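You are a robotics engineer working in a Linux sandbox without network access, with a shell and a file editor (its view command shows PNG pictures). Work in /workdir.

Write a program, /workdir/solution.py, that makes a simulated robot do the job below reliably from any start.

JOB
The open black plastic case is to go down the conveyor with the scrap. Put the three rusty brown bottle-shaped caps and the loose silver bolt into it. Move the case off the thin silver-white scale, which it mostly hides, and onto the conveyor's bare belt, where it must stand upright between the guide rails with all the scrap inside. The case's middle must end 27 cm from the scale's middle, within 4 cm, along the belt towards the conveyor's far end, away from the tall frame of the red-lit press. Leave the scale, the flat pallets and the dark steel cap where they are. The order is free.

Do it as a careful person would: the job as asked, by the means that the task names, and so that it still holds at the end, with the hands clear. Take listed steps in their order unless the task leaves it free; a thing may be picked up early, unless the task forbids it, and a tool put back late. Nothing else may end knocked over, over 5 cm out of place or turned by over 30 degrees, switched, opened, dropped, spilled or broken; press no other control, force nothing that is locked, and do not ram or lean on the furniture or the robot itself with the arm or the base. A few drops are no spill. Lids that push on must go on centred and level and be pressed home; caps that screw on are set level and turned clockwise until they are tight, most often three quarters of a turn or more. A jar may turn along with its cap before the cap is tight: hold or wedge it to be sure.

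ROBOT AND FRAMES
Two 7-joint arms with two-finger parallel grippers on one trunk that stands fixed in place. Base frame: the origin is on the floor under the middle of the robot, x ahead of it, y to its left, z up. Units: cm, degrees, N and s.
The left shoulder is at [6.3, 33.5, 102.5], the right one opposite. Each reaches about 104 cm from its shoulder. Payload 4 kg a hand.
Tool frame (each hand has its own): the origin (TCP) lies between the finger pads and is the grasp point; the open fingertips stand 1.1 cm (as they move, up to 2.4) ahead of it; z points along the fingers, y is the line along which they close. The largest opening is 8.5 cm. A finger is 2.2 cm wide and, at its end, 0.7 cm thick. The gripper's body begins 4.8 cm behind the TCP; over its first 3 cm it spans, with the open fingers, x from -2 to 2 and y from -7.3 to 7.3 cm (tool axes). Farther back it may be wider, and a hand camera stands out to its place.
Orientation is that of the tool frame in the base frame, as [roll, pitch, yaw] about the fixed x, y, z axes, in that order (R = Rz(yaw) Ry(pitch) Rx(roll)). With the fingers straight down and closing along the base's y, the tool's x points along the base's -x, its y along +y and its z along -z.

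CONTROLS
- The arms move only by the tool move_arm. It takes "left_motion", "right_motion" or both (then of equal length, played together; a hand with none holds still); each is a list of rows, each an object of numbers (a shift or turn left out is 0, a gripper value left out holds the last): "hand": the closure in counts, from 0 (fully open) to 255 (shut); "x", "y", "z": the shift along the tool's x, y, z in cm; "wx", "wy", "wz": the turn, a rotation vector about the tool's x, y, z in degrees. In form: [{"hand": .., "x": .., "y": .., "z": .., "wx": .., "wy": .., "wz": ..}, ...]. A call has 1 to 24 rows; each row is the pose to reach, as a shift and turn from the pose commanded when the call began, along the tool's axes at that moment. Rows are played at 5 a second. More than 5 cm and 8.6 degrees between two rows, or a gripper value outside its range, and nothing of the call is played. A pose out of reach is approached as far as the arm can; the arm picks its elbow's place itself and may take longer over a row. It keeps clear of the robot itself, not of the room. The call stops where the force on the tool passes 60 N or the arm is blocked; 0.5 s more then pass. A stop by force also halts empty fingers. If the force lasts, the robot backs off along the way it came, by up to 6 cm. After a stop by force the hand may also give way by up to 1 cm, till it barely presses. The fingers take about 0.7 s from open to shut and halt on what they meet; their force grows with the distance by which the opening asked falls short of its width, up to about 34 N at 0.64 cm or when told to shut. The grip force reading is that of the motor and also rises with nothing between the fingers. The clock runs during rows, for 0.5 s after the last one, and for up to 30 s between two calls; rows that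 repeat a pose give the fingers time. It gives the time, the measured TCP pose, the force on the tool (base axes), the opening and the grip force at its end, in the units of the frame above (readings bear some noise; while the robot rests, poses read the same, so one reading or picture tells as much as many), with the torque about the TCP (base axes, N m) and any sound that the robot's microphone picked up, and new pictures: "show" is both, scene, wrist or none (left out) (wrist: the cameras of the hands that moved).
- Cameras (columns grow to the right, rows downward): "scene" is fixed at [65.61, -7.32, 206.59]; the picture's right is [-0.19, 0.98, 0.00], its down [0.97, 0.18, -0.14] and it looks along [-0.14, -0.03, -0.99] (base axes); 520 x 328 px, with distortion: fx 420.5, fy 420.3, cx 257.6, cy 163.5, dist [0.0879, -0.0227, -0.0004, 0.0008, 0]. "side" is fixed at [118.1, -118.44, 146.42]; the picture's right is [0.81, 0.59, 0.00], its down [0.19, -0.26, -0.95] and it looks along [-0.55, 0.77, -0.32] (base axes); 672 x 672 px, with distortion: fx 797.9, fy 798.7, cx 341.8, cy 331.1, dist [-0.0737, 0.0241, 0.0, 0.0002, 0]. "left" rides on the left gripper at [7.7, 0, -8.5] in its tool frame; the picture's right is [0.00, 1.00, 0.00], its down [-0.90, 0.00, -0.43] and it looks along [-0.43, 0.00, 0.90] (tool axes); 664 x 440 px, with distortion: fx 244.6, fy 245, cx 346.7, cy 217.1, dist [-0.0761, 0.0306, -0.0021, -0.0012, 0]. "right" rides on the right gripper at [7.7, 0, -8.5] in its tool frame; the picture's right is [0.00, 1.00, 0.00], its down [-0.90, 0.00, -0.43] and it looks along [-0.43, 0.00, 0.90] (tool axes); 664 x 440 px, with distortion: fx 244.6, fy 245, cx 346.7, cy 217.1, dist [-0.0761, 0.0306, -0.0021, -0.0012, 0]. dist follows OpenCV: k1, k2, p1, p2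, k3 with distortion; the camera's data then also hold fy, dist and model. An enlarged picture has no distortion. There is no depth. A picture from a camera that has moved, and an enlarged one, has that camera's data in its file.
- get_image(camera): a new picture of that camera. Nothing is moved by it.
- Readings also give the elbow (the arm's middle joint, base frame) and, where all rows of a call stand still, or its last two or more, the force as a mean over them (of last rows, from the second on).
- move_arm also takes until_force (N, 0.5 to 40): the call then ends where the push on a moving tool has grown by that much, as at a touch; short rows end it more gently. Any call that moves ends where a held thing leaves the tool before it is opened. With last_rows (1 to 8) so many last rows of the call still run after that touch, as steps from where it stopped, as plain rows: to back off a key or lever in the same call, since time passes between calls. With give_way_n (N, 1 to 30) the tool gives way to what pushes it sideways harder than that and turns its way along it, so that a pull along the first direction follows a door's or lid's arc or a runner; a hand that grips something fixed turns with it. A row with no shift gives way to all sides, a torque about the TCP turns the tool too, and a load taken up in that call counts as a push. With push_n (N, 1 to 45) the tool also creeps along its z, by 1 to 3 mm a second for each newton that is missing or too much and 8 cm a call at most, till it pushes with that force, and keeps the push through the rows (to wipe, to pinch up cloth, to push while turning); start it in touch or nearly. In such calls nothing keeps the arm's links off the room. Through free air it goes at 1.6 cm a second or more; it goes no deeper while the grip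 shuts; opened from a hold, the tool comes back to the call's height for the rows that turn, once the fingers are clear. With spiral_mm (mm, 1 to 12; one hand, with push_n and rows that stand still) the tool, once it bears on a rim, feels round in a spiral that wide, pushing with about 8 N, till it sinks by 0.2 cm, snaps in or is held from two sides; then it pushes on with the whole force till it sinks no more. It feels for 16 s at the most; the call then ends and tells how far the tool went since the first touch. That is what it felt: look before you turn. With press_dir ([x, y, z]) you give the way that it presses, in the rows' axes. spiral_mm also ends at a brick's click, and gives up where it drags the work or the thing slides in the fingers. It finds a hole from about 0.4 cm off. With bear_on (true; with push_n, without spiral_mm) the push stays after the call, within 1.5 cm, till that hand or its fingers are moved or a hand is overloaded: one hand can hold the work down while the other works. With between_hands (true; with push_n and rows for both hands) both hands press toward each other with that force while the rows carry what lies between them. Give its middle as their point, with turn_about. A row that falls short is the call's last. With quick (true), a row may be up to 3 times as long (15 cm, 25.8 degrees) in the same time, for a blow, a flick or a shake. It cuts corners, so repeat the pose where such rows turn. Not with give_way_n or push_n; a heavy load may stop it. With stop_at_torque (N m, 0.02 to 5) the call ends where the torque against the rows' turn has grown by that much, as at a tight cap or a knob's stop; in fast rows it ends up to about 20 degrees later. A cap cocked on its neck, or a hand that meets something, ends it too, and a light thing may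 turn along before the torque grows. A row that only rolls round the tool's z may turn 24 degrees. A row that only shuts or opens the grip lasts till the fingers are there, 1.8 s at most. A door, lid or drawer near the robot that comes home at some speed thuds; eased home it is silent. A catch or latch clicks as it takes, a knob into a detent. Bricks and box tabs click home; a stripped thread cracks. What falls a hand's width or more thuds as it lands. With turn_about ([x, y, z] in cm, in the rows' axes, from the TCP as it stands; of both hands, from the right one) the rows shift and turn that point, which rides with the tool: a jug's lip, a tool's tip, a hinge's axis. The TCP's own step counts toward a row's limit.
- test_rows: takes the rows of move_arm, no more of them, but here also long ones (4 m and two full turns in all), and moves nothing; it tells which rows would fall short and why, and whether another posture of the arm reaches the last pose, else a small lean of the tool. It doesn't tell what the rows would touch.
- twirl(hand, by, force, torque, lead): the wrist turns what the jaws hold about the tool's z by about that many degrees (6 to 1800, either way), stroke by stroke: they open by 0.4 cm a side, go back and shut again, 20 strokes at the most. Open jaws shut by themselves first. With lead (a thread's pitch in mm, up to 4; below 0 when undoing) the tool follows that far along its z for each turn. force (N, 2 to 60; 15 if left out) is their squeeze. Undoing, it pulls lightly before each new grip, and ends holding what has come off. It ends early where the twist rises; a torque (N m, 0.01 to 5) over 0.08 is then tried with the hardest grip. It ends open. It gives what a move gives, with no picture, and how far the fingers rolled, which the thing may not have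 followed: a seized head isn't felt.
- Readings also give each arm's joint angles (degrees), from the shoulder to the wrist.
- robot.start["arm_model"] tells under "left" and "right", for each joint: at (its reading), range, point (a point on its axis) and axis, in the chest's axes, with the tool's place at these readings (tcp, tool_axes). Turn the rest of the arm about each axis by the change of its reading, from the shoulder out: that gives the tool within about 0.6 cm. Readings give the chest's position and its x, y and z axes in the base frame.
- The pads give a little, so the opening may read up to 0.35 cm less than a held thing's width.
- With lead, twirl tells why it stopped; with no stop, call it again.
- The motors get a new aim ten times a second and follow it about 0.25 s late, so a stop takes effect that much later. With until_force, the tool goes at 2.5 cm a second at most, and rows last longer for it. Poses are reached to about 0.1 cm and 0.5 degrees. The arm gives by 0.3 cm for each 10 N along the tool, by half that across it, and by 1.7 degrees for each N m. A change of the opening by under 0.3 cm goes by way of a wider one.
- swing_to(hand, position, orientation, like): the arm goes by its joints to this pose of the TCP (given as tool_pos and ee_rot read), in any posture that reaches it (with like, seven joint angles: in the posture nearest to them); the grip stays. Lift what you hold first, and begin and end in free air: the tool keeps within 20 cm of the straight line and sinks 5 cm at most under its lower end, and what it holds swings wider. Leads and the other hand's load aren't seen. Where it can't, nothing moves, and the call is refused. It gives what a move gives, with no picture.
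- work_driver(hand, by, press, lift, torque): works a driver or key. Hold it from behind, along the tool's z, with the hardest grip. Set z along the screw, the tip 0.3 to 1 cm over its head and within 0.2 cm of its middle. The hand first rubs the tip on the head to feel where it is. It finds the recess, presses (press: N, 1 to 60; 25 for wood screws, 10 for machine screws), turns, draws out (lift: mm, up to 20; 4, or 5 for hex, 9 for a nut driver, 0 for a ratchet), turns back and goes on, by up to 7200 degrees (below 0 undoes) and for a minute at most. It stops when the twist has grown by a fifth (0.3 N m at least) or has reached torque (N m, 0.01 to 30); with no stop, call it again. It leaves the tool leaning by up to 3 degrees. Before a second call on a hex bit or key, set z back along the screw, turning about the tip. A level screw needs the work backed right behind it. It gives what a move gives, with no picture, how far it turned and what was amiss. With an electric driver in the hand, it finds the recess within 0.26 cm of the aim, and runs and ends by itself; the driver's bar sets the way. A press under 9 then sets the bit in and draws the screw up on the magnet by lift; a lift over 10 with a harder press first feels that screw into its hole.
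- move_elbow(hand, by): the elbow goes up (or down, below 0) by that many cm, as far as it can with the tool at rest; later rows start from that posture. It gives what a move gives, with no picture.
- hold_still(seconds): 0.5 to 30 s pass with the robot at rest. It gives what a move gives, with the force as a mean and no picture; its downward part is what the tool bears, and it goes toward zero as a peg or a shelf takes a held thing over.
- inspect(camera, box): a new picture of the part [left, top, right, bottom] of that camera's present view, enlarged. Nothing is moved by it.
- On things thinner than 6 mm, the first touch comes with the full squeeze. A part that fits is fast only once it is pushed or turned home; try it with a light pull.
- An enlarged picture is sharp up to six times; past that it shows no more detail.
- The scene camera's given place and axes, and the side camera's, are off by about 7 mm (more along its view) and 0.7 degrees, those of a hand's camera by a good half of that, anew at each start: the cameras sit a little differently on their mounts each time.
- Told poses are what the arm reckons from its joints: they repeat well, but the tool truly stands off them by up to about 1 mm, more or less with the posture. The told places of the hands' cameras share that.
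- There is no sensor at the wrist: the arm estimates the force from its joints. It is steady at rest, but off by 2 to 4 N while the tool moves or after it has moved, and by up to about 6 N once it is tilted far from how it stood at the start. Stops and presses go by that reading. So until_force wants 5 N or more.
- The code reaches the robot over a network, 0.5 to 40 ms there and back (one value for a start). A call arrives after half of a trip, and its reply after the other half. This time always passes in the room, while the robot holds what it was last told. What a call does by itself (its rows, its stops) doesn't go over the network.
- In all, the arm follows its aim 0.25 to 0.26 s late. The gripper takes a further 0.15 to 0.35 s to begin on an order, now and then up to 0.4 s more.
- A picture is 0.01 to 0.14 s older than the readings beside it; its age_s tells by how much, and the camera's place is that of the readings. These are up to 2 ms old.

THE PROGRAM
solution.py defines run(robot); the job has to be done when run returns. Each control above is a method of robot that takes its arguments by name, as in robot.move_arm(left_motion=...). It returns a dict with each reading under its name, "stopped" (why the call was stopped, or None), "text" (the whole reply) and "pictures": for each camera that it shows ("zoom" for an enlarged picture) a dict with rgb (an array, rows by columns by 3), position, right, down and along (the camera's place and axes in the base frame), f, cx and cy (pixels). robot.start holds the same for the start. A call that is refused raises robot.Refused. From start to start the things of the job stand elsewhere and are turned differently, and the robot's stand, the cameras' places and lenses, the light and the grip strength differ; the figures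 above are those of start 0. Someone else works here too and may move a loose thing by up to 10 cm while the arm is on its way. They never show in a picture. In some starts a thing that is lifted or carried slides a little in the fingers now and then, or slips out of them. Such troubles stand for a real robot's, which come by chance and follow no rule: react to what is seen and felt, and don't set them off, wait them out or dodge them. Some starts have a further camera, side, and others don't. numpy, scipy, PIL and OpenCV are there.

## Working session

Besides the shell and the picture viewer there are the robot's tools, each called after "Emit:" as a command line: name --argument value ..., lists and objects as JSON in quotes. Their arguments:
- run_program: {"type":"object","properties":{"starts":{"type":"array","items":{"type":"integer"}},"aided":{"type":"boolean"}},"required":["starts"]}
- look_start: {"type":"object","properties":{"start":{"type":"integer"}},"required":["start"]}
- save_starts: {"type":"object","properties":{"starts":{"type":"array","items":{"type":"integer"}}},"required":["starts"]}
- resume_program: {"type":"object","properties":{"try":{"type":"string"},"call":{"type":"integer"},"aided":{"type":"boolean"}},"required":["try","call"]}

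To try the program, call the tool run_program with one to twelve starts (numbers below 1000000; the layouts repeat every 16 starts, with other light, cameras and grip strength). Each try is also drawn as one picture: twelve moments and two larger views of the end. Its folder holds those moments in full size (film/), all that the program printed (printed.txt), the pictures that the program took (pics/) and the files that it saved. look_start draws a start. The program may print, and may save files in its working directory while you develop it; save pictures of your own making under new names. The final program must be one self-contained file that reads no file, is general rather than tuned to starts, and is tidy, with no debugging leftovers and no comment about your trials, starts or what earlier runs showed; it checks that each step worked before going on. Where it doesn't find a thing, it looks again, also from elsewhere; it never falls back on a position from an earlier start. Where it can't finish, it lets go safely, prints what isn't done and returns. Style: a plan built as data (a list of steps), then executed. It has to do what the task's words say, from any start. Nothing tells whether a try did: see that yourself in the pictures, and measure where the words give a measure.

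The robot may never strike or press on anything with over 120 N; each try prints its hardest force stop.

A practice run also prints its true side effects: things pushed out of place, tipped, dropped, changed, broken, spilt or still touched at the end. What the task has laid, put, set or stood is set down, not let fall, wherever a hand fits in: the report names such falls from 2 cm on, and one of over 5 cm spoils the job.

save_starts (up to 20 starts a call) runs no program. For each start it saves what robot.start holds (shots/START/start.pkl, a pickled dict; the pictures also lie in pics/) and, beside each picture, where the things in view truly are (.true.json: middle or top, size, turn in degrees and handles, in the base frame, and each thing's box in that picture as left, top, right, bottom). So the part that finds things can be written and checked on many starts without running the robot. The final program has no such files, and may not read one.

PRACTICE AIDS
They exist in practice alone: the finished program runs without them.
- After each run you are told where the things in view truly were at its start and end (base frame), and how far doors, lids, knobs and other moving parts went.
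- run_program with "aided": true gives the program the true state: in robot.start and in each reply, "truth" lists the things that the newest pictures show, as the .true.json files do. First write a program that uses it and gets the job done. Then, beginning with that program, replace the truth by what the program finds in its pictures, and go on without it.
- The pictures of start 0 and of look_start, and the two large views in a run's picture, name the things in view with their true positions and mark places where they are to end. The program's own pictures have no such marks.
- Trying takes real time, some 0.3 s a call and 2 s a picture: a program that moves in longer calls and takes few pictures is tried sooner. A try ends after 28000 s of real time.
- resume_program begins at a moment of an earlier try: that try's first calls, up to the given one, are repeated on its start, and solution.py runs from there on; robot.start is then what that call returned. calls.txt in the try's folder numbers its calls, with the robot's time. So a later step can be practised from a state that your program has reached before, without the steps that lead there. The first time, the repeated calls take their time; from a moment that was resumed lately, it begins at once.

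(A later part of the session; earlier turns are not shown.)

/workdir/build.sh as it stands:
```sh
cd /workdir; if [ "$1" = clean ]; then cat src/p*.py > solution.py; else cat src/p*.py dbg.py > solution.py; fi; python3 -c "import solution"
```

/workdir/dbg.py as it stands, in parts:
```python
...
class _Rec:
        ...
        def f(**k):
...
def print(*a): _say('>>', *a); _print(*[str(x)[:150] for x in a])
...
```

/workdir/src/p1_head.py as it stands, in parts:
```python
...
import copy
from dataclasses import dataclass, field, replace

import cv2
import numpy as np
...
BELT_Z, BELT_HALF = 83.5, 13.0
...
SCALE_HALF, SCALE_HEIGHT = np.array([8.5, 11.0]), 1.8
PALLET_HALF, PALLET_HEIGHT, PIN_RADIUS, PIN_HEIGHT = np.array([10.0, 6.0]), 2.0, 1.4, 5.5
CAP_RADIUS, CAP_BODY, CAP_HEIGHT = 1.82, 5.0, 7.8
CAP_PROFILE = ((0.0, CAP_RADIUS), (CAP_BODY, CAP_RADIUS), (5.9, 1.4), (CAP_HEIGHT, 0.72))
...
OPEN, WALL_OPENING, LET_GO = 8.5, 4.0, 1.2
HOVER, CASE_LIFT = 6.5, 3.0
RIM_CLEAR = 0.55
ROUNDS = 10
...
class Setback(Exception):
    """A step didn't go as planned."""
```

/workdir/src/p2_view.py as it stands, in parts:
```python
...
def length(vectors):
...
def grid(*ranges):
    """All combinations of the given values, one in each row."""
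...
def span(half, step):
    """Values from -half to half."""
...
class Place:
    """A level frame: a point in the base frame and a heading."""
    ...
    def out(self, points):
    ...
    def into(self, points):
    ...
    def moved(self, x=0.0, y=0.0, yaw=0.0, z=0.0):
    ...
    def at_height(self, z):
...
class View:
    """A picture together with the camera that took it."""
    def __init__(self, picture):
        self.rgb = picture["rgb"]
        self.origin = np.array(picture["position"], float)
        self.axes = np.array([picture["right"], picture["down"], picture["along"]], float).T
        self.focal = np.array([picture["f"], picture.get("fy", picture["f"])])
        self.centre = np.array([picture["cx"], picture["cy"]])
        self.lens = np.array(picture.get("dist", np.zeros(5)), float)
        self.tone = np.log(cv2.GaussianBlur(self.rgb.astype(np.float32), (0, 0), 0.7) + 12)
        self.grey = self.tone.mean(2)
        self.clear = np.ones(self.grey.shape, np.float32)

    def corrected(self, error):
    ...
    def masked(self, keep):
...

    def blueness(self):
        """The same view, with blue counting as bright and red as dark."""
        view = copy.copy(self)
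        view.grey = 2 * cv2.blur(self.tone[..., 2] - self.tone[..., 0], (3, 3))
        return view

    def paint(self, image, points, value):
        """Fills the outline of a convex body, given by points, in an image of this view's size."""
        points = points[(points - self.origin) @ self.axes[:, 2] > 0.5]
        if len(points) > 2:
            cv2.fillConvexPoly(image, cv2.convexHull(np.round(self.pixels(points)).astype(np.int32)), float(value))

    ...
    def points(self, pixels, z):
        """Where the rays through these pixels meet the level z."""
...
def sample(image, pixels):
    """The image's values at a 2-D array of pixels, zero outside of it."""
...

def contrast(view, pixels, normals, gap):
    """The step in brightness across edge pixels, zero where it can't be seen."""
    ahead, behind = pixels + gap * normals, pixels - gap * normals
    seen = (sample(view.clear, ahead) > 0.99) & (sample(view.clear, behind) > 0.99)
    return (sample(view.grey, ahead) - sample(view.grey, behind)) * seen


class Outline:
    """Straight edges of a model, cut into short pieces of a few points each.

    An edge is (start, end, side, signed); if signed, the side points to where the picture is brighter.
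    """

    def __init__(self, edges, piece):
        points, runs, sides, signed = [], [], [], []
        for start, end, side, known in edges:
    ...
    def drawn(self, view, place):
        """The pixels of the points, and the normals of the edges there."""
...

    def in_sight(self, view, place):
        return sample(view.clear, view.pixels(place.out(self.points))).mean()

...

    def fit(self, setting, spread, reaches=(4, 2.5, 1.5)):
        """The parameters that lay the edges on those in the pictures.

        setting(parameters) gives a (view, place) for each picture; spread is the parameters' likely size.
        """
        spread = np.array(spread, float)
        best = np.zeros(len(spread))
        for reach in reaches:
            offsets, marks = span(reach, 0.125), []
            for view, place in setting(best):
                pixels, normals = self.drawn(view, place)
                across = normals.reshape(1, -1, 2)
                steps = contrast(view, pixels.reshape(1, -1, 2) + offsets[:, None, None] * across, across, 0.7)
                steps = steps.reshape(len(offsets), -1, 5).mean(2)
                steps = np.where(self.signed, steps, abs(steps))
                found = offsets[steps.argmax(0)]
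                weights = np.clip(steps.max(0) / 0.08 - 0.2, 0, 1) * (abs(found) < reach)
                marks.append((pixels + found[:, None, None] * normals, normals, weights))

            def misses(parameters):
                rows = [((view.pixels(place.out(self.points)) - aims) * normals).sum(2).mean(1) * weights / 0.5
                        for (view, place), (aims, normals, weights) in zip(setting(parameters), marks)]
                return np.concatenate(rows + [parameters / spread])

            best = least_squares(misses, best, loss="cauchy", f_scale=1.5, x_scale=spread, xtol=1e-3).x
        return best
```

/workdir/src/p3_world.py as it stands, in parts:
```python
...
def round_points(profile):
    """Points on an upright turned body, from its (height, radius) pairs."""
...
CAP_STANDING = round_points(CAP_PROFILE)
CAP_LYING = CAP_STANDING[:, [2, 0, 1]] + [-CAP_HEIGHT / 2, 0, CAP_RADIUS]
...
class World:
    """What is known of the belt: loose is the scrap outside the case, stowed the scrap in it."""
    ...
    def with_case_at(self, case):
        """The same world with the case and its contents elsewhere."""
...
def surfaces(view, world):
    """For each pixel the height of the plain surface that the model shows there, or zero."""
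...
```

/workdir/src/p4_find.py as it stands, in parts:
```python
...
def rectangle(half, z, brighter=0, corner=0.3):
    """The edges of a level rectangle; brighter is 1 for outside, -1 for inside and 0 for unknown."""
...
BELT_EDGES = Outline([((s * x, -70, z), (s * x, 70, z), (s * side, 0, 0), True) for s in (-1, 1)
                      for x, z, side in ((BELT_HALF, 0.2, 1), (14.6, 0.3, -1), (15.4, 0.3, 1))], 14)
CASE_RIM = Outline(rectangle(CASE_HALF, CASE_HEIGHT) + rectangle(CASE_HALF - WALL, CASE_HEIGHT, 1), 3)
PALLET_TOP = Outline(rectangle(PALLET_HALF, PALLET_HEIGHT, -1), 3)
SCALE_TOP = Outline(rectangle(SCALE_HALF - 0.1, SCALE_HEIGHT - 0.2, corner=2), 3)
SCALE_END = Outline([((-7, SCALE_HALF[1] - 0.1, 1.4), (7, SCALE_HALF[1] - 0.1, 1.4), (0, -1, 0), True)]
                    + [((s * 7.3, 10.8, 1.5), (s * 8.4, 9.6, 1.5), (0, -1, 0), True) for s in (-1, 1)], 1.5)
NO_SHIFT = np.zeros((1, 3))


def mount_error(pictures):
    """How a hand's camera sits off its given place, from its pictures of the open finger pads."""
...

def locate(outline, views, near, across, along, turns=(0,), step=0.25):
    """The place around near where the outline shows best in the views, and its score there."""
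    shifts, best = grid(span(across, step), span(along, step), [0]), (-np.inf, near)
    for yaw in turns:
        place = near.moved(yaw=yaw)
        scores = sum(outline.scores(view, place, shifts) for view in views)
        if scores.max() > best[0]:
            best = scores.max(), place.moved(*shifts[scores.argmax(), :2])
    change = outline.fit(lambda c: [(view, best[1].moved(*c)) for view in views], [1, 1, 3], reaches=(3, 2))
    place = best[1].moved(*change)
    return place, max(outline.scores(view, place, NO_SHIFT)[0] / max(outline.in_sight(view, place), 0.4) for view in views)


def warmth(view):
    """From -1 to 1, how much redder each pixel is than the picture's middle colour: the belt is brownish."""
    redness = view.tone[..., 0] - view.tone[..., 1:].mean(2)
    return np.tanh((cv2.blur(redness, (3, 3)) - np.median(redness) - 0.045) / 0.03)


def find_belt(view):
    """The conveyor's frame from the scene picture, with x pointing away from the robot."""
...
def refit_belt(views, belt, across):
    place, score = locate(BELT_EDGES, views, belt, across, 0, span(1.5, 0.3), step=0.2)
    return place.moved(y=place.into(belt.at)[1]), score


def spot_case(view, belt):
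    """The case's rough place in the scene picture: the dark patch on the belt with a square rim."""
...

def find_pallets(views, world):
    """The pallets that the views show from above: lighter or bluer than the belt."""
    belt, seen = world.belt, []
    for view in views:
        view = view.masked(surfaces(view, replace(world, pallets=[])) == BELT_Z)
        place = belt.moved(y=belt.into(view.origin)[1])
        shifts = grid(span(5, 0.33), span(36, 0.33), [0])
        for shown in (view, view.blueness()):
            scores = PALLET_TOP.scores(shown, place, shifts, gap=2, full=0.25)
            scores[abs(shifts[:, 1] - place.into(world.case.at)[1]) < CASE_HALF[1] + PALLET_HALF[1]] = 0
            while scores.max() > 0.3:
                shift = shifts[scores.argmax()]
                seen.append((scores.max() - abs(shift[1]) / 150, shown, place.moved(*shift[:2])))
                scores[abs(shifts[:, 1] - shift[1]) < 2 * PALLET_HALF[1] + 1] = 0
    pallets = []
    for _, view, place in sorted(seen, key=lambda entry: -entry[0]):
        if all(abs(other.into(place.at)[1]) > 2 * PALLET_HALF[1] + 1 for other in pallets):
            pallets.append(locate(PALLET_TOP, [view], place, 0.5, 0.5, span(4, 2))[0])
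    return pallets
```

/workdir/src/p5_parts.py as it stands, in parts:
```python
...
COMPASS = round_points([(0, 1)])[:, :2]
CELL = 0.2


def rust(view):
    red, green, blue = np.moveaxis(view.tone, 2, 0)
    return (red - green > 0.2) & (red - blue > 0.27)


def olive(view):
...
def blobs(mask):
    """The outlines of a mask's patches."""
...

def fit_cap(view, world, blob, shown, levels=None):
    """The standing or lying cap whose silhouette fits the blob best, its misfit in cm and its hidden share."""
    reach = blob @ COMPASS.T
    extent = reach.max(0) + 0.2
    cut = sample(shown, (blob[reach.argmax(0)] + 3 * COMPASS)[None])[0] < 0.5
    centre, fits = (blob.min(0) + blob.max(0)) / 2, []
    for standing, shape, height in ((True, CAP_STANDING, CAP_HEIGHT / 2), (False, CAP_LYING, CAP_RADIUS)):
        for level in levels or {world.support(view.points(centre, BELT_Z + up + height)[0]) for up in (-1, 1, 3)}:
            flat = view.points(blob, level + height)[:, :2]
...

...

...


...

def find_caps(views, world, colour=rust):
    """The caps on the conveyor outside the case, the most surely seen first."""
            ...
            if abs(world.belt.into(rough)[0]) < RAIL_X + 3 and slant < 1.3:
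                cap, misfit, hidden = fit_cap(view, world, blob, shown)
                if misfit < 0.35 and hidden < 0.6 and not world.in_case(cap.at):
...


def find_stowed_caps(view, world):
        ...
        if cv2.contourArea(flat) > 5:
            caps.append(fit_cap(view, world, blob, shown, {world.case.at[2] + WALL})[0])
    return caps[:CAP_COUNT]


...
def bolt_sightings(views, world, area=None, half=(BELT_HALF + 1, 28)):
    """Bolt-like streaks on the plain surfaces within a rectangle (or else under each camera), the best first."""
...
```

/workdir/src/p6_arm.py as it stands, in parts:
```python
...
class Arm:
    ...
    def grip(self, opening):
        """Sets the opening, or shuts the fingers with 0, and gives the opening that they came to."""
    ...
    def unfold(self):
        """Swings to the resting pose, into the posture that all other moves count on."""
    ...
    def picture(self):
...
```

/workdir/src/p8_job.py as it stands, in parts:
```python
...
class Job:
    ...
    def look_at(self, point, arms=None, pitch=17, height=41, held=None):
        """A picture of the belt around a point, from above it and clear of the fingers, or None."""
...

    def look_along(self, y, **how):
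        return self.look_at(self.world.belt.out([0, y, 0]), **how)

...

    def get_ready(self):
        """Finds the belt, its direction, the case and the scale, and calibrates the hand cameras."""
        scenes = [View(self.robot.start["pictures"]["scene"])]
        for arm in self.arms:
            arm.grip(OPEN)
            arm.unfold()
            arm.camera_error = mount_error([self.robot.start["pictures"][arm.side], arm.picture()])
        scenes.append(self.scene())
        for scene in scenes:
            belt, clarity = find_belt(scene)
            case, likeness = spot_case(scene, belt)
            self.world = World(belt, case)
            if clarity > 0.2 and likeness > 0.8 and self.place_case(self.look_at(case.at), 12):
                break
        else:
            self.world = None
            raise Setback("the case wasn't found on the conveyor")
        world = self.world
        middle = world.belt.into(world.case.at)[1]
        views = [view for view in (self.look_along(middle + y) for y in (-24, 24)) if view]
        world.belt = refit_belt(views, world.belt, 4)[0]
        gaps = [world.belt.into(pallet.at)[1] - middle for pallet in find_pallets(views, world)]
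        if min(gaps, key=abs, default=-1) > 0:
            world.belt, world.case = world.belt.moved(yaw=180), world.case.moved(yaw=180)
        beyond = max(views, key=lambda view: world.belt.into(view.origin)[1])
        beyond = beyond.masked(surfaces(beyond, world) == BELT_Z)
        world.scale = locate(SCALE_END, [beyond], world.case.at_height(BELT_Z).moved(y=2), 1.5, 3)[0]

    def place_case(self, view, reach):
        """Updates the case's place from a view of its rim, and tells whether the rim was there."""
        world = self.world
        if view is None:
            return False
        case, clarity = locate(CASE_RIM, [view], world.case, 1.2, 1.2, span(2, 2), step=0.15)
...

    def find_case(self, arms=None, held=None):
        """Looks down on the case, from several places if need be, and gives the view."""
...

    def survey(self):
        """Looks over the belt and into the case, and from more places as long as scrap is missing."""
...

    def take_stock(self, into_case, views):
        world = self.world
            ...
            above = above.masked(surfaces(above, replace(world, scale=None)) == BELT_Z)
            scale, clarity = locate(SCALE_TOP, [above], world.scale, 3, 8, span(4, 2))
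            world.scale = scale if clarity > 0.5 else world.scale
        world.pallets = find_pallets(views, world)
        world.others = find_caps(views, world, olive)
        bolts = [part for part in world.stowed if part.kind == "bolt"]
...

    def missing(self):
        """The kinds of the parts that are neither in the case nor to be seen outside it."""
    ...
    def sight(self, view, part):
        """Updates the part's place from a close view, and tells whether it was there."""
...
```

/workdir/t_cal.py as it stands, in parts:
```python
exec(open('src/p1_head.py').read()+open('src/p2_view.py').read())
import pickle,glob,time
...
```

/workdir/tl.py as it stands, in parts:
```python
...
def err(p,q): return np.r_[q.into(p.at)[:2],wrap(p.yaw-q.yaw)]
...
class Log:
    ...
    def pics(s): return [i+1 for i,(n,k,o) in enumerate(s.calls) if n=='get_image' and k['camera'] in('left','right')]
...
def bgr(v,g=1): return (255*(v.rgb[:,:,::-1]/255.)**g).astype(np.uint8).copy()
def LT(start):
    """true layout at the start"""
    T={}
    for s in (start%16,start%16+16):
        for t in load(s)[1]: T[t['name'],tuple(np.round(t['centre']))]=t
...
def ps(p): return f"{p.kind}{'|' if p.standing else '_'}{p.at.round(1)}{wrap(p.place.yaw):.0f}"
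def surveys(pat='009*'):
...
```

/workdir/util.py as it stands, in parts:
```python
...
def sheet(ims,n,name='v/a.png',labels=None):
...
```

View /workdir/v/a.png

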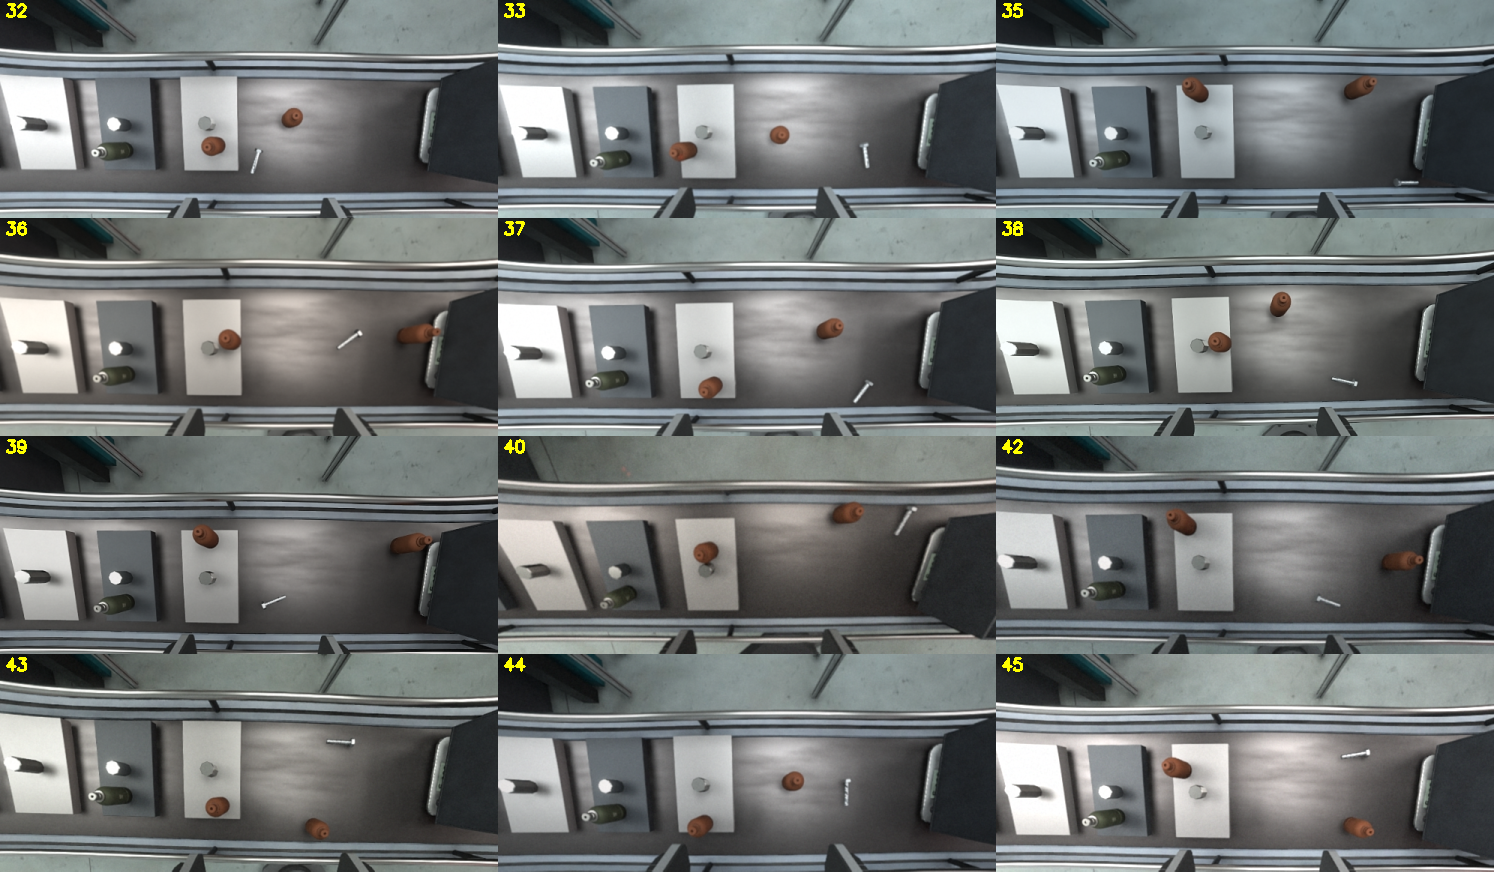

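```bash
cd /workdir && python3 - <<'EOF'
import re
s=open('src/p2_view.py').read()
s=s.replace('''        self.grey = self.tone.mean(2)
''','''        self.grey = self.tone.mean(2)
        self.grey_and_blue = np.dstack([self.grey, 1.5 * cv2.blur(self.tone[..., 2] - self.tone[..., 0], (3, 3))])
''')
a=s.index('    def blueness'); b=s.index('    def paint'); s=s[:a]+s[b:]
a=s.index('def contrast'); b=s.index('class Outline'); s=s[:a]+s[b:]
a=s.index('    def in_sight'); b=s.index('    def fit(')
s=s[:a]+'''    def contrast(self, view, pixels, normals, gap):
        """For each row of pixels, the step in colour across each piece and the share of it that is in sight."""
        ahead, behind = (pixels + side * normals.reshape(1, -1, 2) for side in (gap, -gap))
        seen = (sample(view.clear, ahead) > 0.99) & (sample(view.clear, behind) > 0.99)
        steps = (sample(view.grey_and_blue, ahead) - sample(view.grey_and_blue, behind)) * seen[..., None]
        steps = steps.reshape(len(pixels), -1, 5, 2).mean(2)
        return np.where(self.signed, steps[..., 0], length(steps)), seen.reshape(len(pixels), -1, 5).mean(2)

    def evidence(self, view, place, shifts, gap=1.5, full=0.15):
        """For each shift of the model in its own axes, how plainly each piece shows, and its share in sight."""
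        pixels = view.pixels(place.out(self.points.reshape(1, -1, 3) + np.asarray(shifts)[:, None]))
        steps, seen = self.contrast(view, pixels, self.drawn(view, place)[1], gap)
        return np.tanh(steps / full), seen

    def scores(self, *where, **how):
        return self.evidence(*where, **how)[0].mean(1)

    def clarity(self, view, place):
        """How plainly the weaker half of the edges in sight shows; a chance match of some edges gets little."""
        evidence, seen = self.evidence(view, place, np.zeros((1, 3)), gap=2)
        evidence = np.sort(evidence[seen > 0.9])
        return evidence[:len(evidence) // 2].sum() / max(len(evidence) // 2, seen.size / 4)

'''+s[b:]
s=s.replace('''                across = normals.reshape(1, -1, 2)
                steps = contrast(view, pixels.reshape(1, -1, 2) + offsets[:, None, None] * across, across, 0.7)
                steps = steps.reshape(len(offsets), -1, 5).mean(2)
                steps = np.where(self.signed, steps, abs(steps))
''','''                across = (pixels + offsets[:, None, None, None] * normals).reshape(len(offsets), -1, 2)
                steps = self.contrast(view, across, normals, 0.7)[0]
''')
open('src/p2_view.py','w').write(s)

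s=open('src/p4_find.py').read()
s=s.replace('NO_SHIFT = np.zeros((1, 3))\n','').replace('rectangle(PALLET_HALF, PALLET_HEIGHT, -1)','rectangle(PALLET_HALF, PALLET_HEIGHT)')
a=s.index('def locate'); b=s.index('def warmth')
s=s[:a]+'''def peaks(outline, views, near, across, along, turns, step, apart=1.0):
    """Yields the places around near where the outline shows in the views, with their scores, the best first."""
    shifts = grid(span(across, step), span(along, step), [0])
    scores = np.array([np.mean([outline.scores(view, near.moved(yaw=yaw), Place([0, 0, 0], yaw).into(shifts))
                                for view in views], 0) for yaw in turns])
    while np.isfinite(scores.max()):
        turn, shift = np.unravel_index(scores.argmax(), scores.shape)
        yield near.moved(*shifts[shift, :2], turns[turn]), scores.max()
        scores[:, length(shifts - shifts[shift]) < apart] = -np.inf


def refined(outline, views, rough):
    """The place close to the rough one that lays the outline on the pictures' edges, and its clarity."""
    near = next(peaks(outline, views, rough, 0.6, 0.6, span(1.5, 0.75), 0.15))[0]
    place = near.moved(*outline.fit(lambda change: [(view, near.moved(*change)) for view in views], [1, 1, 3], (3, 2)))
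    return place, max(outline.clarity(view, place) for view in views)


def locate(outline, views, near, across, along, turns=(0,), step=0.25, tries=3):
    """The place around near where the outline shows best in the views, and its clarity there."""
    roughs = islice(peaks(outline, views, near, across, along, turns, step), tries)
    return max((refined(outline, views, rough) for rough, _ in roughs), key=lambda entry: entry[1])


'''+s[b:]
s=s.replace('''    place, score = locate(BELT_EDGES, views, belt, across, 0, span(1.5, 0.3), step=0.2)
    return place.moved(y=place.into(belt.at)[1]), score
''','''    near, score = next(peaks(BELT_EDGES, views, belt, across, 0, span(1.5, 0.3), 0.2))
    x, yaw = BELT_EDGES.fit(lambda change: [(view, near.moved(change[0], 0, change[1])) for view in views], [1, 3], (3, 2))
    return near.moved(x, 0, yaw), score
''')
a=s.index('def find_pallets')
s=s[:a]+'''def find_pallets(views, world):
    """The pallets that the views show from above."""
    belt, seen = world.belt, []
    for view in views:
        view = view.masked(surfaces(view, replace(world, pallets=[])) == BELT_Z)
        below = belt.moved(y=belt.into(view.origin)[1])
        for rough, score in islice(peaks(PALLET_TOP, [view], below, 4, 38, (0,), 0.33, apart=6), 6):
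            place, clarity = refined(PALLET_TOP, [view], rough)
            if clarity > PALLET_CLEAR:
                seen.append((clarity - length(place.at - below.at) / 100, place))
    pallets = []
    for _, place in sorted(seen, key=lambda entry: -entry[0]):
        if all(abs(other.into(place.at)[1]) > 2 * PALLET_HALF[1] + 1 for other in pallets):
            pallets.append(place)
    return pallets
'''
open('src/p4_find.py','w').write(s)
s=open('src/p1_head.py').read()
s=s.replace('RIM_CLEAR = 0.55','RIM_CLEAR, PALLET_CLEAR = 0.45, 0.45').replace('field, replace\n','field, replace\nfrom itertools import islice\n')
open('src/p1_head.py','w').write(s)
s=open('tl.py').read()
s=s.replace("for s in (start%16,start%16+16):","for s in (start%16,):")
open('tl.py','w').write(s)
EOF
cat > t_pal.py <<'EOF'
from tl import *
for s,L in surveys():
    w=LT(s); P=L.pics(); V=[L.view(n) for n in P[2:]]
    c=[refined(CASE_RIM,V[:1],r) for r,_ in islice(peaks(CASE_RIM,V[:1],w.case.moved(1.1,2.1,1.25),6,12,span(3,3),.33),5)]
    print(s,len(w.loose),'rim',[(round(float(k),2),round(float(length(p.at-w.case.at)),1)) for p,k in c])
    good=[];bad=[]
    for v in V:
        v=v.masked(surfaces(v,replace(w,pallets=[],others=[]))==BELT_Z); below=w.belt.moved(y=w.belt.into(v.origin)[1])
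        for r,sc in islice(peaks(PALLET_TOP,[v],below,4,38,(0,),.33,apart=6),6):
            p,k=refined(PALLET_TOP,[v],r); d=[length(p.at-q.at) for q in w.pallets]
            (good if min(d)<1 else bad).append(f"{np.argmin(d)}:{k:.2f}/{sc:.2f}@{below.into(p.at)[1]:.0f}" if min(d)<1 else (round(float(k),2),round(float(sc),2),round(float(min(d)),1)))
    print('   ',' '.join(sorted(good))); print('    bad',sorted(bad)[::-1][:4])
EOF
time python3 t_pal.py
```

```text
32 4 rim [(0.72, 0.2), (0.15, 4.9), (0.25, 1.7), (0.17, 4.3), (0.14, 2.7)]
    0:0.94/0.76@37 0:1.00/0.80@11 1:0.77/0.69@29 4:0.84/0.67@-8 4:0.88/0.72@-35 5:0.91/0.75@-26
    bad [(0.61, 0.44, 12.5), (0.55, 0.71, 12.3), (0.43, 0.47, 5.5), (0.41, 0.53, 6.5)]
33 4 rim [(0.74, 0.1), (0.28, 0.9), (0.01, 0.8), (0.3, 1.3), (0.07, 6.3)]
    0:0.66/0.80@37 0:0.97/0.97@11 1:0.82/0.88@29 4:0.84/0.87@-8 4:0.86/0.90@-32 5:0.85/0.92@-27
    bad [(0.38, 0.41, 12.0), (0.35, 0.56, 12.0), (0.32, 0.66, 6.8), (0.26, 0.4, 5.7)]
35 4 rim [(0.69, 0.1), (0.77, 0.1), (0.47, 1.3), (0.24, 1.2), (0.23, 3.0)]
    0:0.83/0.87@37 0:0.98/0.98@11 1:0.81/0.86@29 4:0.84/0.89@-8 4:0.86/0.90@-32 5:0.98/0.98@-26
    bad [(0.69, 0.55, 12.3), (0.49, 0.71, 12.3), (0.29, 0.63, 6.6), (0.23, 0.65, 6.6)]
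36 4 rim [(0.77, 0.2), (0.42, 1.1), (0.22, 0.5), (0.24, 3.5), (0.13, 3.3)]
    0:0.94/0.90@36 0:1.00/0.99@10 1:0.83/0.89@28 4:0.83/0.84@-8 4:0.87/0.88@-34 5:0.98/0.99@-27
    bad [(0.75, 0.45, 12.3), (0.46, 0.69, 12.4), (0.43, 0.23, 15.1), (0.23, 0.61, 6.6)]
37 4 rim [(0.71, 0.0), (0.47, 1.5), (0.37, 1.3), (0.04, 6.5), (0.13, 3.1)]
    0:0.89/0.93@37 0:1.00/1.00@11 4:0.84/0.87@-8 4:0.89/0.91@-32 5:0.97/0.98@-26
    bad [(0.83, 0.9, 2.1), (0.64, 0.76, 12.4), (0.6, 0.5, 12.3), (0.32, 0.66, 6.6)]
38 4 rim [(0.68, 0.1), (0.36, 1.4), (0.12, 0.5), (0.25, 1.3), (0.08, 5.6)]
    0:0.95/0.95@37 0:0.99/0.99@11 4:0.83/0.87@-8 4:0.86/0.90@-34 5:0.98/0.98@-27
    bad [(0.86, 0.9, 1.7), (0.5, 0.43, 12.2), (0.36, 0.69, 12.1), (0.32, 0.66, 6.6)]
39 4 rim [(0.74, 0.2), (-0.05, 1.2), (0.18, 0.4), (-0.05, 6.4), (0.68, 0.1)]
    0:0.83/0.89@37 0:0.97/0.98@11 1:0.85/0.90@30 4:0.83/0.86@-8 4:0.87/0.91@-31 5:0.99/0.99@-27
    bad [(0.72, 0.53, 12.6), (0.55, 0.73, 12.5), (0.38, 0.68, 7.1), (0.31, 0.65, 6.4)]
40 4 rim [(0.67, 0.2), (0.42, 1.4), (0.04, 0.4), (0.2, 0.3), (0.19, 1.7)]
    0:0.80/0.88@37 0:1.00/1.00@11 1:0.85/0.89@29 4:0.81/0.81@-10 4:0.82/0.87@-33 5:0.96/0.96@-28
    bad [(0.78, 0.48, 12.4), (0.5, 0.68, 12.5), (0.36, 0.64, 6.7), (0.34, 0.63, 6.3)]
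42 4 rim [(0.66, 0.0), (0.31, 1.2), (0.42, 1.0), (0.5, 0.3), (0.26, 3.1)]
    0:0.86/0.92@37 0:0.96/0.97@11 1:0.84/0.88@29 4:0.81/0.84@-8 4:0.82/0.85@-33 5:0.98/0.97@-27
    bad [(0.46, 0.43, 12.1), (0.35, 0.67, 12.1), (0.27, 0.63, 6.8), (0.27, 0.62, 6.4)]
43 4 rim [(0.76, 0.0), (0.35, 2.9), (0.4, 1.2), (0.26, 3.6), (0.11, 1.3)]
    0:0.94/0.92@37 0:1.00/1.00@10 1:0.78/0.90@28 4:0.86/0.77@-8 4:0.91/0.79@-33 5:0.98/0.93@-27
    bad [(0.75, 0.49, 12.1), (0.52, 0.76, 12.2), (0.43, 0.73, 6.3), (0.36, 0.64, 6.2)]
44 4 rim [(0.61, 0.1), (0.28, 0.4), (0.28, 1.2), (0.23, 6.4), (0.04, 2.5)]
    0:0.91/0.76@37 0:0.95/0.77@11 1:0.83/0.70@30 4:0.86/0.67@-8 4:0.88/0.73@-33 5:0.98/0.78@-27
    bad [(0.47, 0.41, 12.0), (0.41, 0.44, 5.5), (0.37, 0.63, 12.3), (0.37, 0.47, 6.7)]
45 4 rim [(0.83, 0.1), (0.46, 1.4), (0.49, 1.0), (0.24, 1.2), (0.2, 4.4)]
    0:0.95/0.97@12 4:0.84/0.86@-6 4:0.86/0.90@-30 5:0.99/0.99@-25
    bad [(0.88, 0.91, 2.1), (0.6, 0.54, 12.3), (0.52, 0.74, 12.3), (0.45, 0.72, 2.5)]
real	0m20.985s
user	0m20.329s
sys	0m1.981s
```

```bash
cd /workdir && python3 - <<'EOF'
s=open('src/p4_find.py').read()
s=s.replace('''            if clarity > PALLET_CLEAR:
                seen.append((clarity - length(place.at - below.at) / 100, place))''','''            if clarity * score > 0.45:
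                seen.append((clarity * score - length(place.at - below.at) / 200, place))''').replace("> 2 * PALLET_HALF[1] + 1 for","> 2 * PALLET_HALF[1] + 2.5 for")
open('src/p4_find.py','w').write(s)
s=open('src/p1_head.py').read()
s=s.replace('RIM_CLEAR, PALLET_CLEAR = 0.45, 0.45','RIM_CLEAR = 0.52')
open('src/p1_head.py','w').write(s)
EOF
cat > t_sur.py <<'EOF'
from tl import *
for s,L in surveys():
    t=LT(s); P=L.pics(); V=[L.view(n) for n in P[2:]]
    w=World(refit_belt(V,t.belt.moved(2,0,.7),4)[0],locate(CASE_RIM,V[:1],t.case.moved(1,1,1),2.5,2.5,span(3,1.5))[0])
    print(s,'belt',err(w.belt,t.belt),end=' ')
    for v in V[2:]:
        m=v.masked(surfaces(v,replace(w,scale=None))==BELT_Z)
        p,k=locate(SCALE_END,[m],w.case.at_height(BELT_Z).moved(y=1),4,6); print('scale',err(p,t.scale),round(float(k),2),end=' ')
    w.scale=p; w.pallets=find_pallets(V,w); w.others=find_caps(V,w,olive); w.loose=find_caps(V,w)
    print('\n   pal',[round(min(length(p.at-q.at) for q in t.pallets),1).item() for p in w.pallets],'olive',[round(length(p.at-t.others[0].at),1).item() for p in w.others],'caps',[round(min(length(p.at-q.at) for q in t.loose),2).item() for p in w.loose],
      'bolt',[(round(k,2),round(length(p.at-t.loose[-1].at),1).item()) for k,p in bolt_sightings(V,w)[:5]])
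EOF
time python3 t_sur.py
```

```text
32 belt [-0.14 -0.03 -0.04] scale [0.07 0.27 0.22] 1.0 scale [-0.07  0.31  0.37] 1.0 
   pal [0.1, 0.1, 0.2, 0.2] olive [] caps [0.23, 0.03, 0.1] bolt [(0.78, 0.3), (0.51, 64.1), (0.48, 0.4), (0.25, 53.5), (0.21, 54.2)]
33 belt [-0.1  -0.02  0.04] scale [0.09 0.14 0.36] 1.0 scale [ 0.19 -0.01  0.89] 1.0 
   pal [0.1, 0.1, 0.2, 0.3] olive [] caps [0.14, 0.06, 0.04] bolt [(0.89, 0.2), (0.69, 0.2), (0.6, 0.6), (0.47, 38.7), (0.26, 29.1)]
35 belt [-0.3  -0.03 -0.04] scale [-0.11  0.04  0.48] 1.0 scale [-0.17  0.23  0.5 ] 1.0 
   pal [0.3, 0.2, 0.2, 0.4] olive [] caps [0.05, 0.23, 0.09] bolt [(0.69, 0.1), (0.5, 30.6), (0.27, 25.1), (0.21, 64.5), (0.21, 60.9)]
36 belt [-0.45 -0.03 -0.09] scale [-0.25  0.02  0.5 ] 1.0 scale [-0.24  0.07 -1.12] 1.0 
   pal [0.1, 0.3, 0.3, 0.3] olive [] caps [0.04, 0.24, 0.33] bolt [(0.71, 0.4), (0.68, 0.4), (0.48, 43.4), (0.28, 32.7), (0.21, 3.0)]
37 belt [-0.38 -0.03 -0.02] scale [-0.14  0.04  0.49] 1.0 scale [-0.02  0.09  0.89] 1.0 
   pal [0.2, 0.1, 0.1, 0.2] olive [] caps [0.17, 0.2, 0.15] bolt [(0.85, 0.2), (0.82, 0.3), (0.7, 0.4), (0.55, 40.5), (0.31, 31.9)]
38 belt [-0.43 -0.03  0.13] scale [-0.25  0.04  0.46] 1.0 scale [0.15 0.25 0.98] 1.0 
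   pal [0.3, 0.2, 0.1, 0.4] olive [] caps [0.21, 0.23, 0.16] bolt [(0.7, 0.4), (0.67, 0.5), (0.54, 1.8), (0.53, 43.5), (0.24, 35.4)]
39 belt [-0.43 -0.03  0.01] scale [-0.06  0.28  0.32] 0.99 scale [-0.16  0.41  0.26] 1.0 
   pal [0.1, 0.1, 0.2, 0.1] olive [] caps [0.21, 0.16, 0.21] bolt [(0.67, 0.6), (0.63, 0.4), (0.49, 59.4), (0.24, 47.7), (0.22, 72.3)]
40 belt [-0.3  -0.03 -0.02] scale [-0.3   0.2   0.23] 0.99 scale [-0.24  0.24 -0.08] 1.0 
   pal [0.3, 0.5, 0.3, 0.4] olive [] caps [0.17, 0.33, 0.11] bolt [(0.68, 0.2), (0.46, 31.5), (0.32, 0.2), (0.23, 53.1), (0.21, 18.4)]
42 belt [-0.33 -0.03  0.01] scale [-0.09  0.06  0.42] 1.0 scale [-0.11  0.01  0.55] 1.0 
   pal [0.2, 0.1, 0.1, 0.3] olive [] caps [0.18, 0.04, 0.03] bolt [(0.88, 0.1), (0.75, 0.3), (0.53, 48.1), (0.25, 39.0), (0.24, 38.4)]
43 belt [-0.36 -0.03  0.05] scale [-0.05  0.07  0.32] 1.0 scale [-0.19  0.19  1.37] 1.0 
   pal [0.6, 0.0, 0.1, 0.7] olive [] caps [0.15, 0.29, 0.22] bolt [(0.67, 0.3), (0.58, 0.6), (0.47, 45.6), (0.29, 45.7), (0.28, 33.1)]
44 belt [-0.2  -0.03  0.01] scale [-0.12  0.17  0.35] 1.0 scale [-0.25  0.44  0.31] 1.0 
   pal [0.2, 0.3, 0.2, 0.2] olive [] caps [0.16, 0.24, 0.27] bolt [(0.73, 0.2), (0.62, 0.2), (0.46, 42.8), (0.3, 33.2), (0.24, 32.0)]
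45 belt [-0.47 -0.03  0.09] scale [-0.14  0.17  0.47] 1.0 scale [-0.01  0.15  0.57] 1.0 
   pal [0.2, 0.1, 0.1, 0.2] olive [] caps [0.32, 0.11, 0.03] bolt [(0.59, 0.4), (0.5, 0.5), (0.47, 39.6), (0.21, 28.4), (0.19, 3.2)]
real	0m23.796s
user	0m25.107s
sys	0m1.914s
```

```bash
cd /workdir && python3 - <<'EOF'
from tl import *
ims=[];lab=[]
for s,L in surveys():
    t=LT(s); P=L.pics()
    for n in (P[-1],P[0]):
        v=L.view(n); o=t.others[0]; c=v.pixels(o.at+[0,0,3]).round().astype(int)
        if not(40<c[0]<620 and 40<c[1]<400): continue
        tone=v.tone[c[1]-3:c[1]+4,c[0]-3:c[0]+4].reshape(-1,3); m=np.median(tone,0); g=np.median(v.tone.reshape(-1,3)-v.grey.reshape(-1,1),0)
        b=[b for b in blobs(olive(v)&(v.clear>0)) if length(b.mean(0)-c)<15]
        if n==P[-1]: print(s,np.exp(m)-12,'g-b %.2f g-r %.2f'%(m[1]-m[2],m[1]-m[0]),'scene g-b %.2f g-r %.2f'%(g[1]-g[2],g[1]-g[0]),[(ps(f[0]),round(f[1],2)) for f in (fit_cap(v,t,x,v.clear) for x in b)])
        im=bgr(v,.7); k=im.copy(); k[olive(v)]=(0,255,0)
        ims.append(cv2.resize(np.hstack([x[c[1]-30:c[1]+30,c[0]-40:c[0]+40] for x in (im,k)]),None,fx=2,fy=2)); lab.append(s)
sheet(ims,4,labels=lab)
EOF
```

```text
32 [61.69 65.35 52.76] g-b 0.18 g-r 0.05 scene g-b -0.02 g-r 0.04 [('cap|[61.4 60.3 85.5]111', np.float64(0.68))]
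33 [63.08 69.28 56.39] g-b 0.17 g-r 0.08 scene g-b -0.02 g-r 0.06 [('cap|[58.6 59.7 85.5]125', np.float64(0.73))]
35 [54.4  61.4  50.56] g-b 0.16 g-r 0.10 scene g-b -0.04 g-r 0.09 [('cap|[58.5 63.6 85.5]110', np.float64(0.77))]
36 [63.83 63.77 48.77] g-b 0.22 g-r -0.00 scene g-b 0.03 g-r 0.00 [('cap|[58.6 57.8 85.5]170', np.float64(0.62))]
37 [63.8  67.68 54.45] g-b 0.18 g-r 0.05 scene g-b -0.01 g-r 0.04 [('cap|[58.6 47.  85.5]95', np.float64(0.65))]
38 [50.38 55.46 42.92] g-b 0.21 g-r 0.08 scene g-b 0.01 g-r 0.06 [('cap|[63.3 57.3 85.5]108', np.float64(0.56))]
39 [44.73 46.61 35.79] g-b 0.20 g-r 0.03 scene g-b 0.00 g-r 0.03 [('cap|[58.6 49.8 85.5]109', np.float64(0.54))]
40 [44.74 46.07 34.59] g-b 0.22 g-r 0.02 scene g-b 0.03 g-r 0.01 [('cap_[-3.1 84.3 85.5]167', np.float64(0.57))]
42 [46.29 49.98 39.32] g-b 0.19 g-r 0.06 scene g-b -0.01 g-r 0.05 [('cap|[58.6 53.7 85.5]94', np.float64(0.66))]
43 [54.54 58.65 45.03] g-b 0.21 g-r 0.06 scene g-b 0.02 g-r 0.04 [('cap|[60.6 55.4 85.5]5', np.float64(0.53))]
44 [49.55 53.42 41.98] g-b 0.19 g-r 0.06 scene g-b -0.01 g-r 0.04 [('cap|[61.4 60.2 85.5]109', np.float64(0.7))]
45 [61.84 65.73 51.77] g-b 0.20 g-r 0.05 scene g-b 0.00 g-r 0.02 [('cap|[58.6 48.4 85.5]95', np.float64(0.66))]
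```

View /workdir/v/a.png

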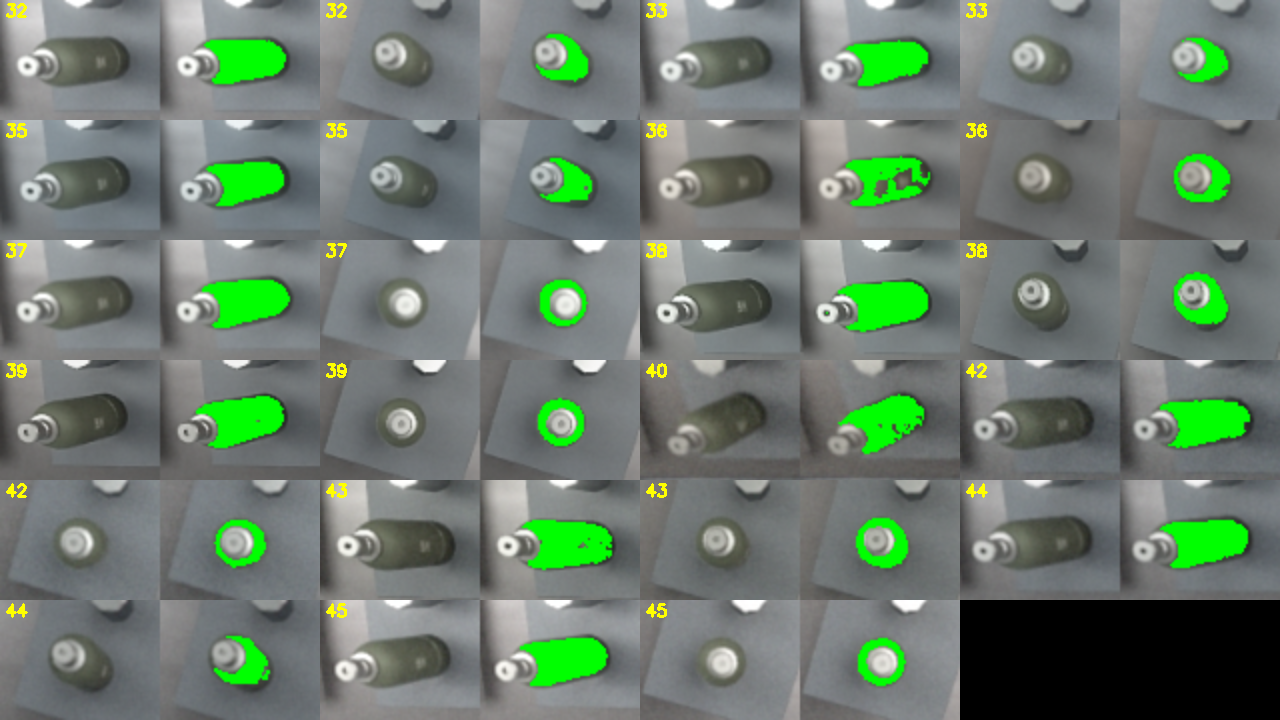

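```bash
cd /workdir && python3 - <<'EOF'
s=open('src/p5_parts.py').read()
s=s.replace('''    red, green, blue = np.moveaxis(view.tone, 2, 0)
    return (green - blue > 0.1) & (green - red > 0) & (view.grey < np.log(120))''','''    red, green, blue = np.moveaxis(view.tone - np.median(view.tone - view.grey[..., None], (0, 1)), 2, 0)
    return (green - blue > 0.09) & (green - red > -0.07) & (view.grey < np.log(130))''')
s=s.replace("CELL = 0.2\n","CELL = 0.2\nRUSTY_SHAPES = ((True, CAP_STANDING), (False, CAP_LYING))\nSTEEL_SHAPES = ((True, round_points(CAP_PROFILE[:3])),)\n")
s=s.replace("def fit_cap(view, world, blob, shown, levels=None):","def fit_cap(view, world, blob, shown, shapes, levels=None):")
s=s.replace('''    for standing, shape, height in ((True, CAP_STANDING, CAP_HEIGHT / 2), (False, CAP_LYING, CAP_RADIUS)):
''','''    for standing, shape in shapes:
        height = shape[:, 2].max() / 2
''')
s=s.replace("def find_caps(views, world, colour=rust):","def find_caps(views, world, colour=rust, shapes=RUSTY_SHAPES):")
s=s.replace("fit_cap(view, world, blob, shown)","fit_cap(view, world, blob, shown, shapes)").replace("shown, {world.case","shown, RUSTY_SHAPES, {world.case")
open('src/p5_parts.py','w').write(s)

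s=open('src/p8_job.py').read()
s=s.replace("find_caps(views, world, olive)","find_caps(views, world, olive, STEEL_SHAPES)")
a=s.index('    def get_ready'); b=s.index('    def find_case')
s=s[:a]+'''    def get_ready(self):
        """Calibrates the hand cameras, and finds the belt and the case roughly in the scene picture."""
        for arm in self.arms:
            arm.grip(OPEN)
            arm.unfold()
            arm.camera_error = mount_error([self.robot.start["pictures"][arm.side], arm.picture()])
        self.busy, found = None, []
        for reply in (self.robot.start, self.robot.get_image(camera="scene")):
            scene = View(reply["pictures"]["scene"])
            belt, belt_score = find_belt(scene)
            case, case_score = spot_case(scene, belt)
            found.append((belt_score + case_score, World(belt, case)))
        score, world = max(found, key=lambda entry: entry[0])
        if score < 1:
            raise Setback("the case wasn't found on the conveyor")
        self.world = world

    def place_case(self, view, reach):
        """Updates the case's place from a view of its rim, and tells whether the rim was there."""
        world = self.world
        if view is None:
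            return False
        case, clarity = locate(CASE_RIM, [view], world.case, 2.5, 2.5, span(3, 1.5))
        if clarity < RIM_CLEAR and reach:
            wider = [locate(CASE_RIM, [view], world.case.at_height(z), 6, reach, span(24, 3), step=0.33, tries=5)
                     for z in (BELT_Z, BELT_Z + SCALE_HEIGHT)]
            case, clarity = max(wider + [(case, clarity)], key=lambda entry: entry[1])
            clarity += 0.1
        if clarity > RIM_CLEAR:
            self.world = world.with_case_at(case)
        return clarity > RIM_CLEAR

'''+s[b:]
a=s.index('    def survey'); b=s.index('    def take_stock')
s=s[:a]+'''    def get_bearings(self, views):
        """Turns the belt's frame away from the press, whose pallets queue up to the case, and finds the scale."""
        world = self.world
        world.belt = refit_belt(views, world.belt, 4)[0]
        if min((world.case.into(pallet.at)[1] for pallet in find_pallets(views, world)), key=abs, default=-1) > 0:
            world.belt, world.case = world.belt.moved(yaw=180), world.case.moved(yaw=180)
        beyond = max(views, key=lambda view: world.belt.into(view.origin)[1])
        under_case = world.case.at_height(BELT_Z)
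        scale, clarity = locate(SCALE_END, [beyond.masked(surfaces(beyond, world) == BELT_Z)], under_case, 6, 13)
        world.scale = scale if clarity > 0.8 else under_case

    def survey(self):
        """Looks into the case and over the belt, and from more places as long as scrap is missing."""
        views = [self.find_case()]
        views += self.look_along(self.world.case, (-23, 23))
        if self.world.scale is None:
            self.get_bearings(views)
        scale = self.world.scale
        rest = [y for y in (-24, 48) if all(abs(scale.into(view.origin)[1] - y) > 14 for view in views)]
        for stations, pitch in ((rest, 17), (range(80, -60, -26), 29), (range(-36, 70, 26), 5)):
            views += self.look_along(scale, stations, pitch)
            self.take_stock(views[0], views)
            if not self.missing():
                break

'''+s[b:]
a=s.index('    def look_along'); b=s.index('    def get_ready')
s=s[:a]+'''    def look_along(self, start, offsets, pitch=17):
        """Pictures from over the belt's middle line, at these distances along it from a place."""
        belt = self.world.belt
        views = [self.look_at(belt.out([0, belt.into(start.at)[1] + y, 0]), pitch=pitch) for y in offsets]
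        return [view for view in views if view]

'''+s[b:]
s=s.replace("locate(SCALE_TOP, [above], world.scale, 3, 8, span(4, 2))","locate(SCALE_TOP, [above], world.scale, 5, 12, span(4, 2))")
open('src/p8_job.py','w').write(s)
EOF
sed -i 's/find_caps(V,w,olive)/find_caps(V,w,olive,STEEL_SHAPES)/' t_sur.py; python3 t_sur.py | grep pal | cut -c28-; sh build.sh
```

```text
 olive [0.2] caps [0.23, 0.03, 0.1] bolt [(0.78, 0.3), (0.51, 64.1), (0.48, 0.4), (0.25, 53.5), (0.21, 54.2)]
 olive [] caps [0.14, 0.06, 0.04] bolt [(0.89, 0.2), (0.69, 0.2), (0.6, 0.6), (0.47, 38.7), (0.26, 29.1)]
 olive [0.2] caps [0.05, 0.23, 0.09] bolt [(0.69, 0.1), (0.5, 30.6), (0.27, 25.1), (0.21, 60.9), (0.19, 41.7)]
 olive [] caps [0.04, 0.24, 0.33] bolt [(0.71, 0.4), (0.68, 0.4), (0.48, 43.4), (0.28, 32.7), (0.21, 3.0)]
 olive [0.2] caps [0.17, 0.2, 0.15] bolt [(0.85, 0.2), (0.82, 0.3), (0.7, 0.4), (0.55, 40.5), (0.31, 31.9)]
 olive [0.3] caps [0.21, 0.23, 0.16] bolt [(0.7, 0.4), (0.67, 0.5), (0.54, 1.8), (0.53, 43.5), (0.24, 35.4)]
 olive [0.2] caps [0.21, 0.16, 0.21] bolt [(0.67, 0.6), (0.63, 0.4), (0.49, 59.4), (0.24, 47.7), (0.22, 72.3)]
 olive [0.1] caps [0.17, 0.33, 0.11] bolt [(0.68, 0.2), (0.46, 31.5), (0.32, 0.2), (0.23, 53.1), (0.21, 18.4)]
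 olive [0.1] caps [0.18, 0.04, 0.03] bolt [(0.88, 0.1), (0.75, 0.3), (0.53, 48.1), (0.25, 39.0), (0.24, 38.4)]
 olive [0.5] caps [0.15, 0.29, 0.22] bolt [(0.67, 0.3), (0.58, 0.6), (0.47, 45.6), (0.28, 33.1), (0.23, 35.5)]
 olive [0.3] caps [0.16, 0.24, 0.27] bolt [(0.73, 0.2), (0.62, 0.2), (0.46, 42.8), (0.3, 33.2), (0.24, 32.0)]
 olive [] caps [0.32, 0.11, 0.03] bolt [(0.59, 0.4), (0.5, 0.5), (0.47, 39.6), (0.21, 28.4), (0.19, 3.2)]
```

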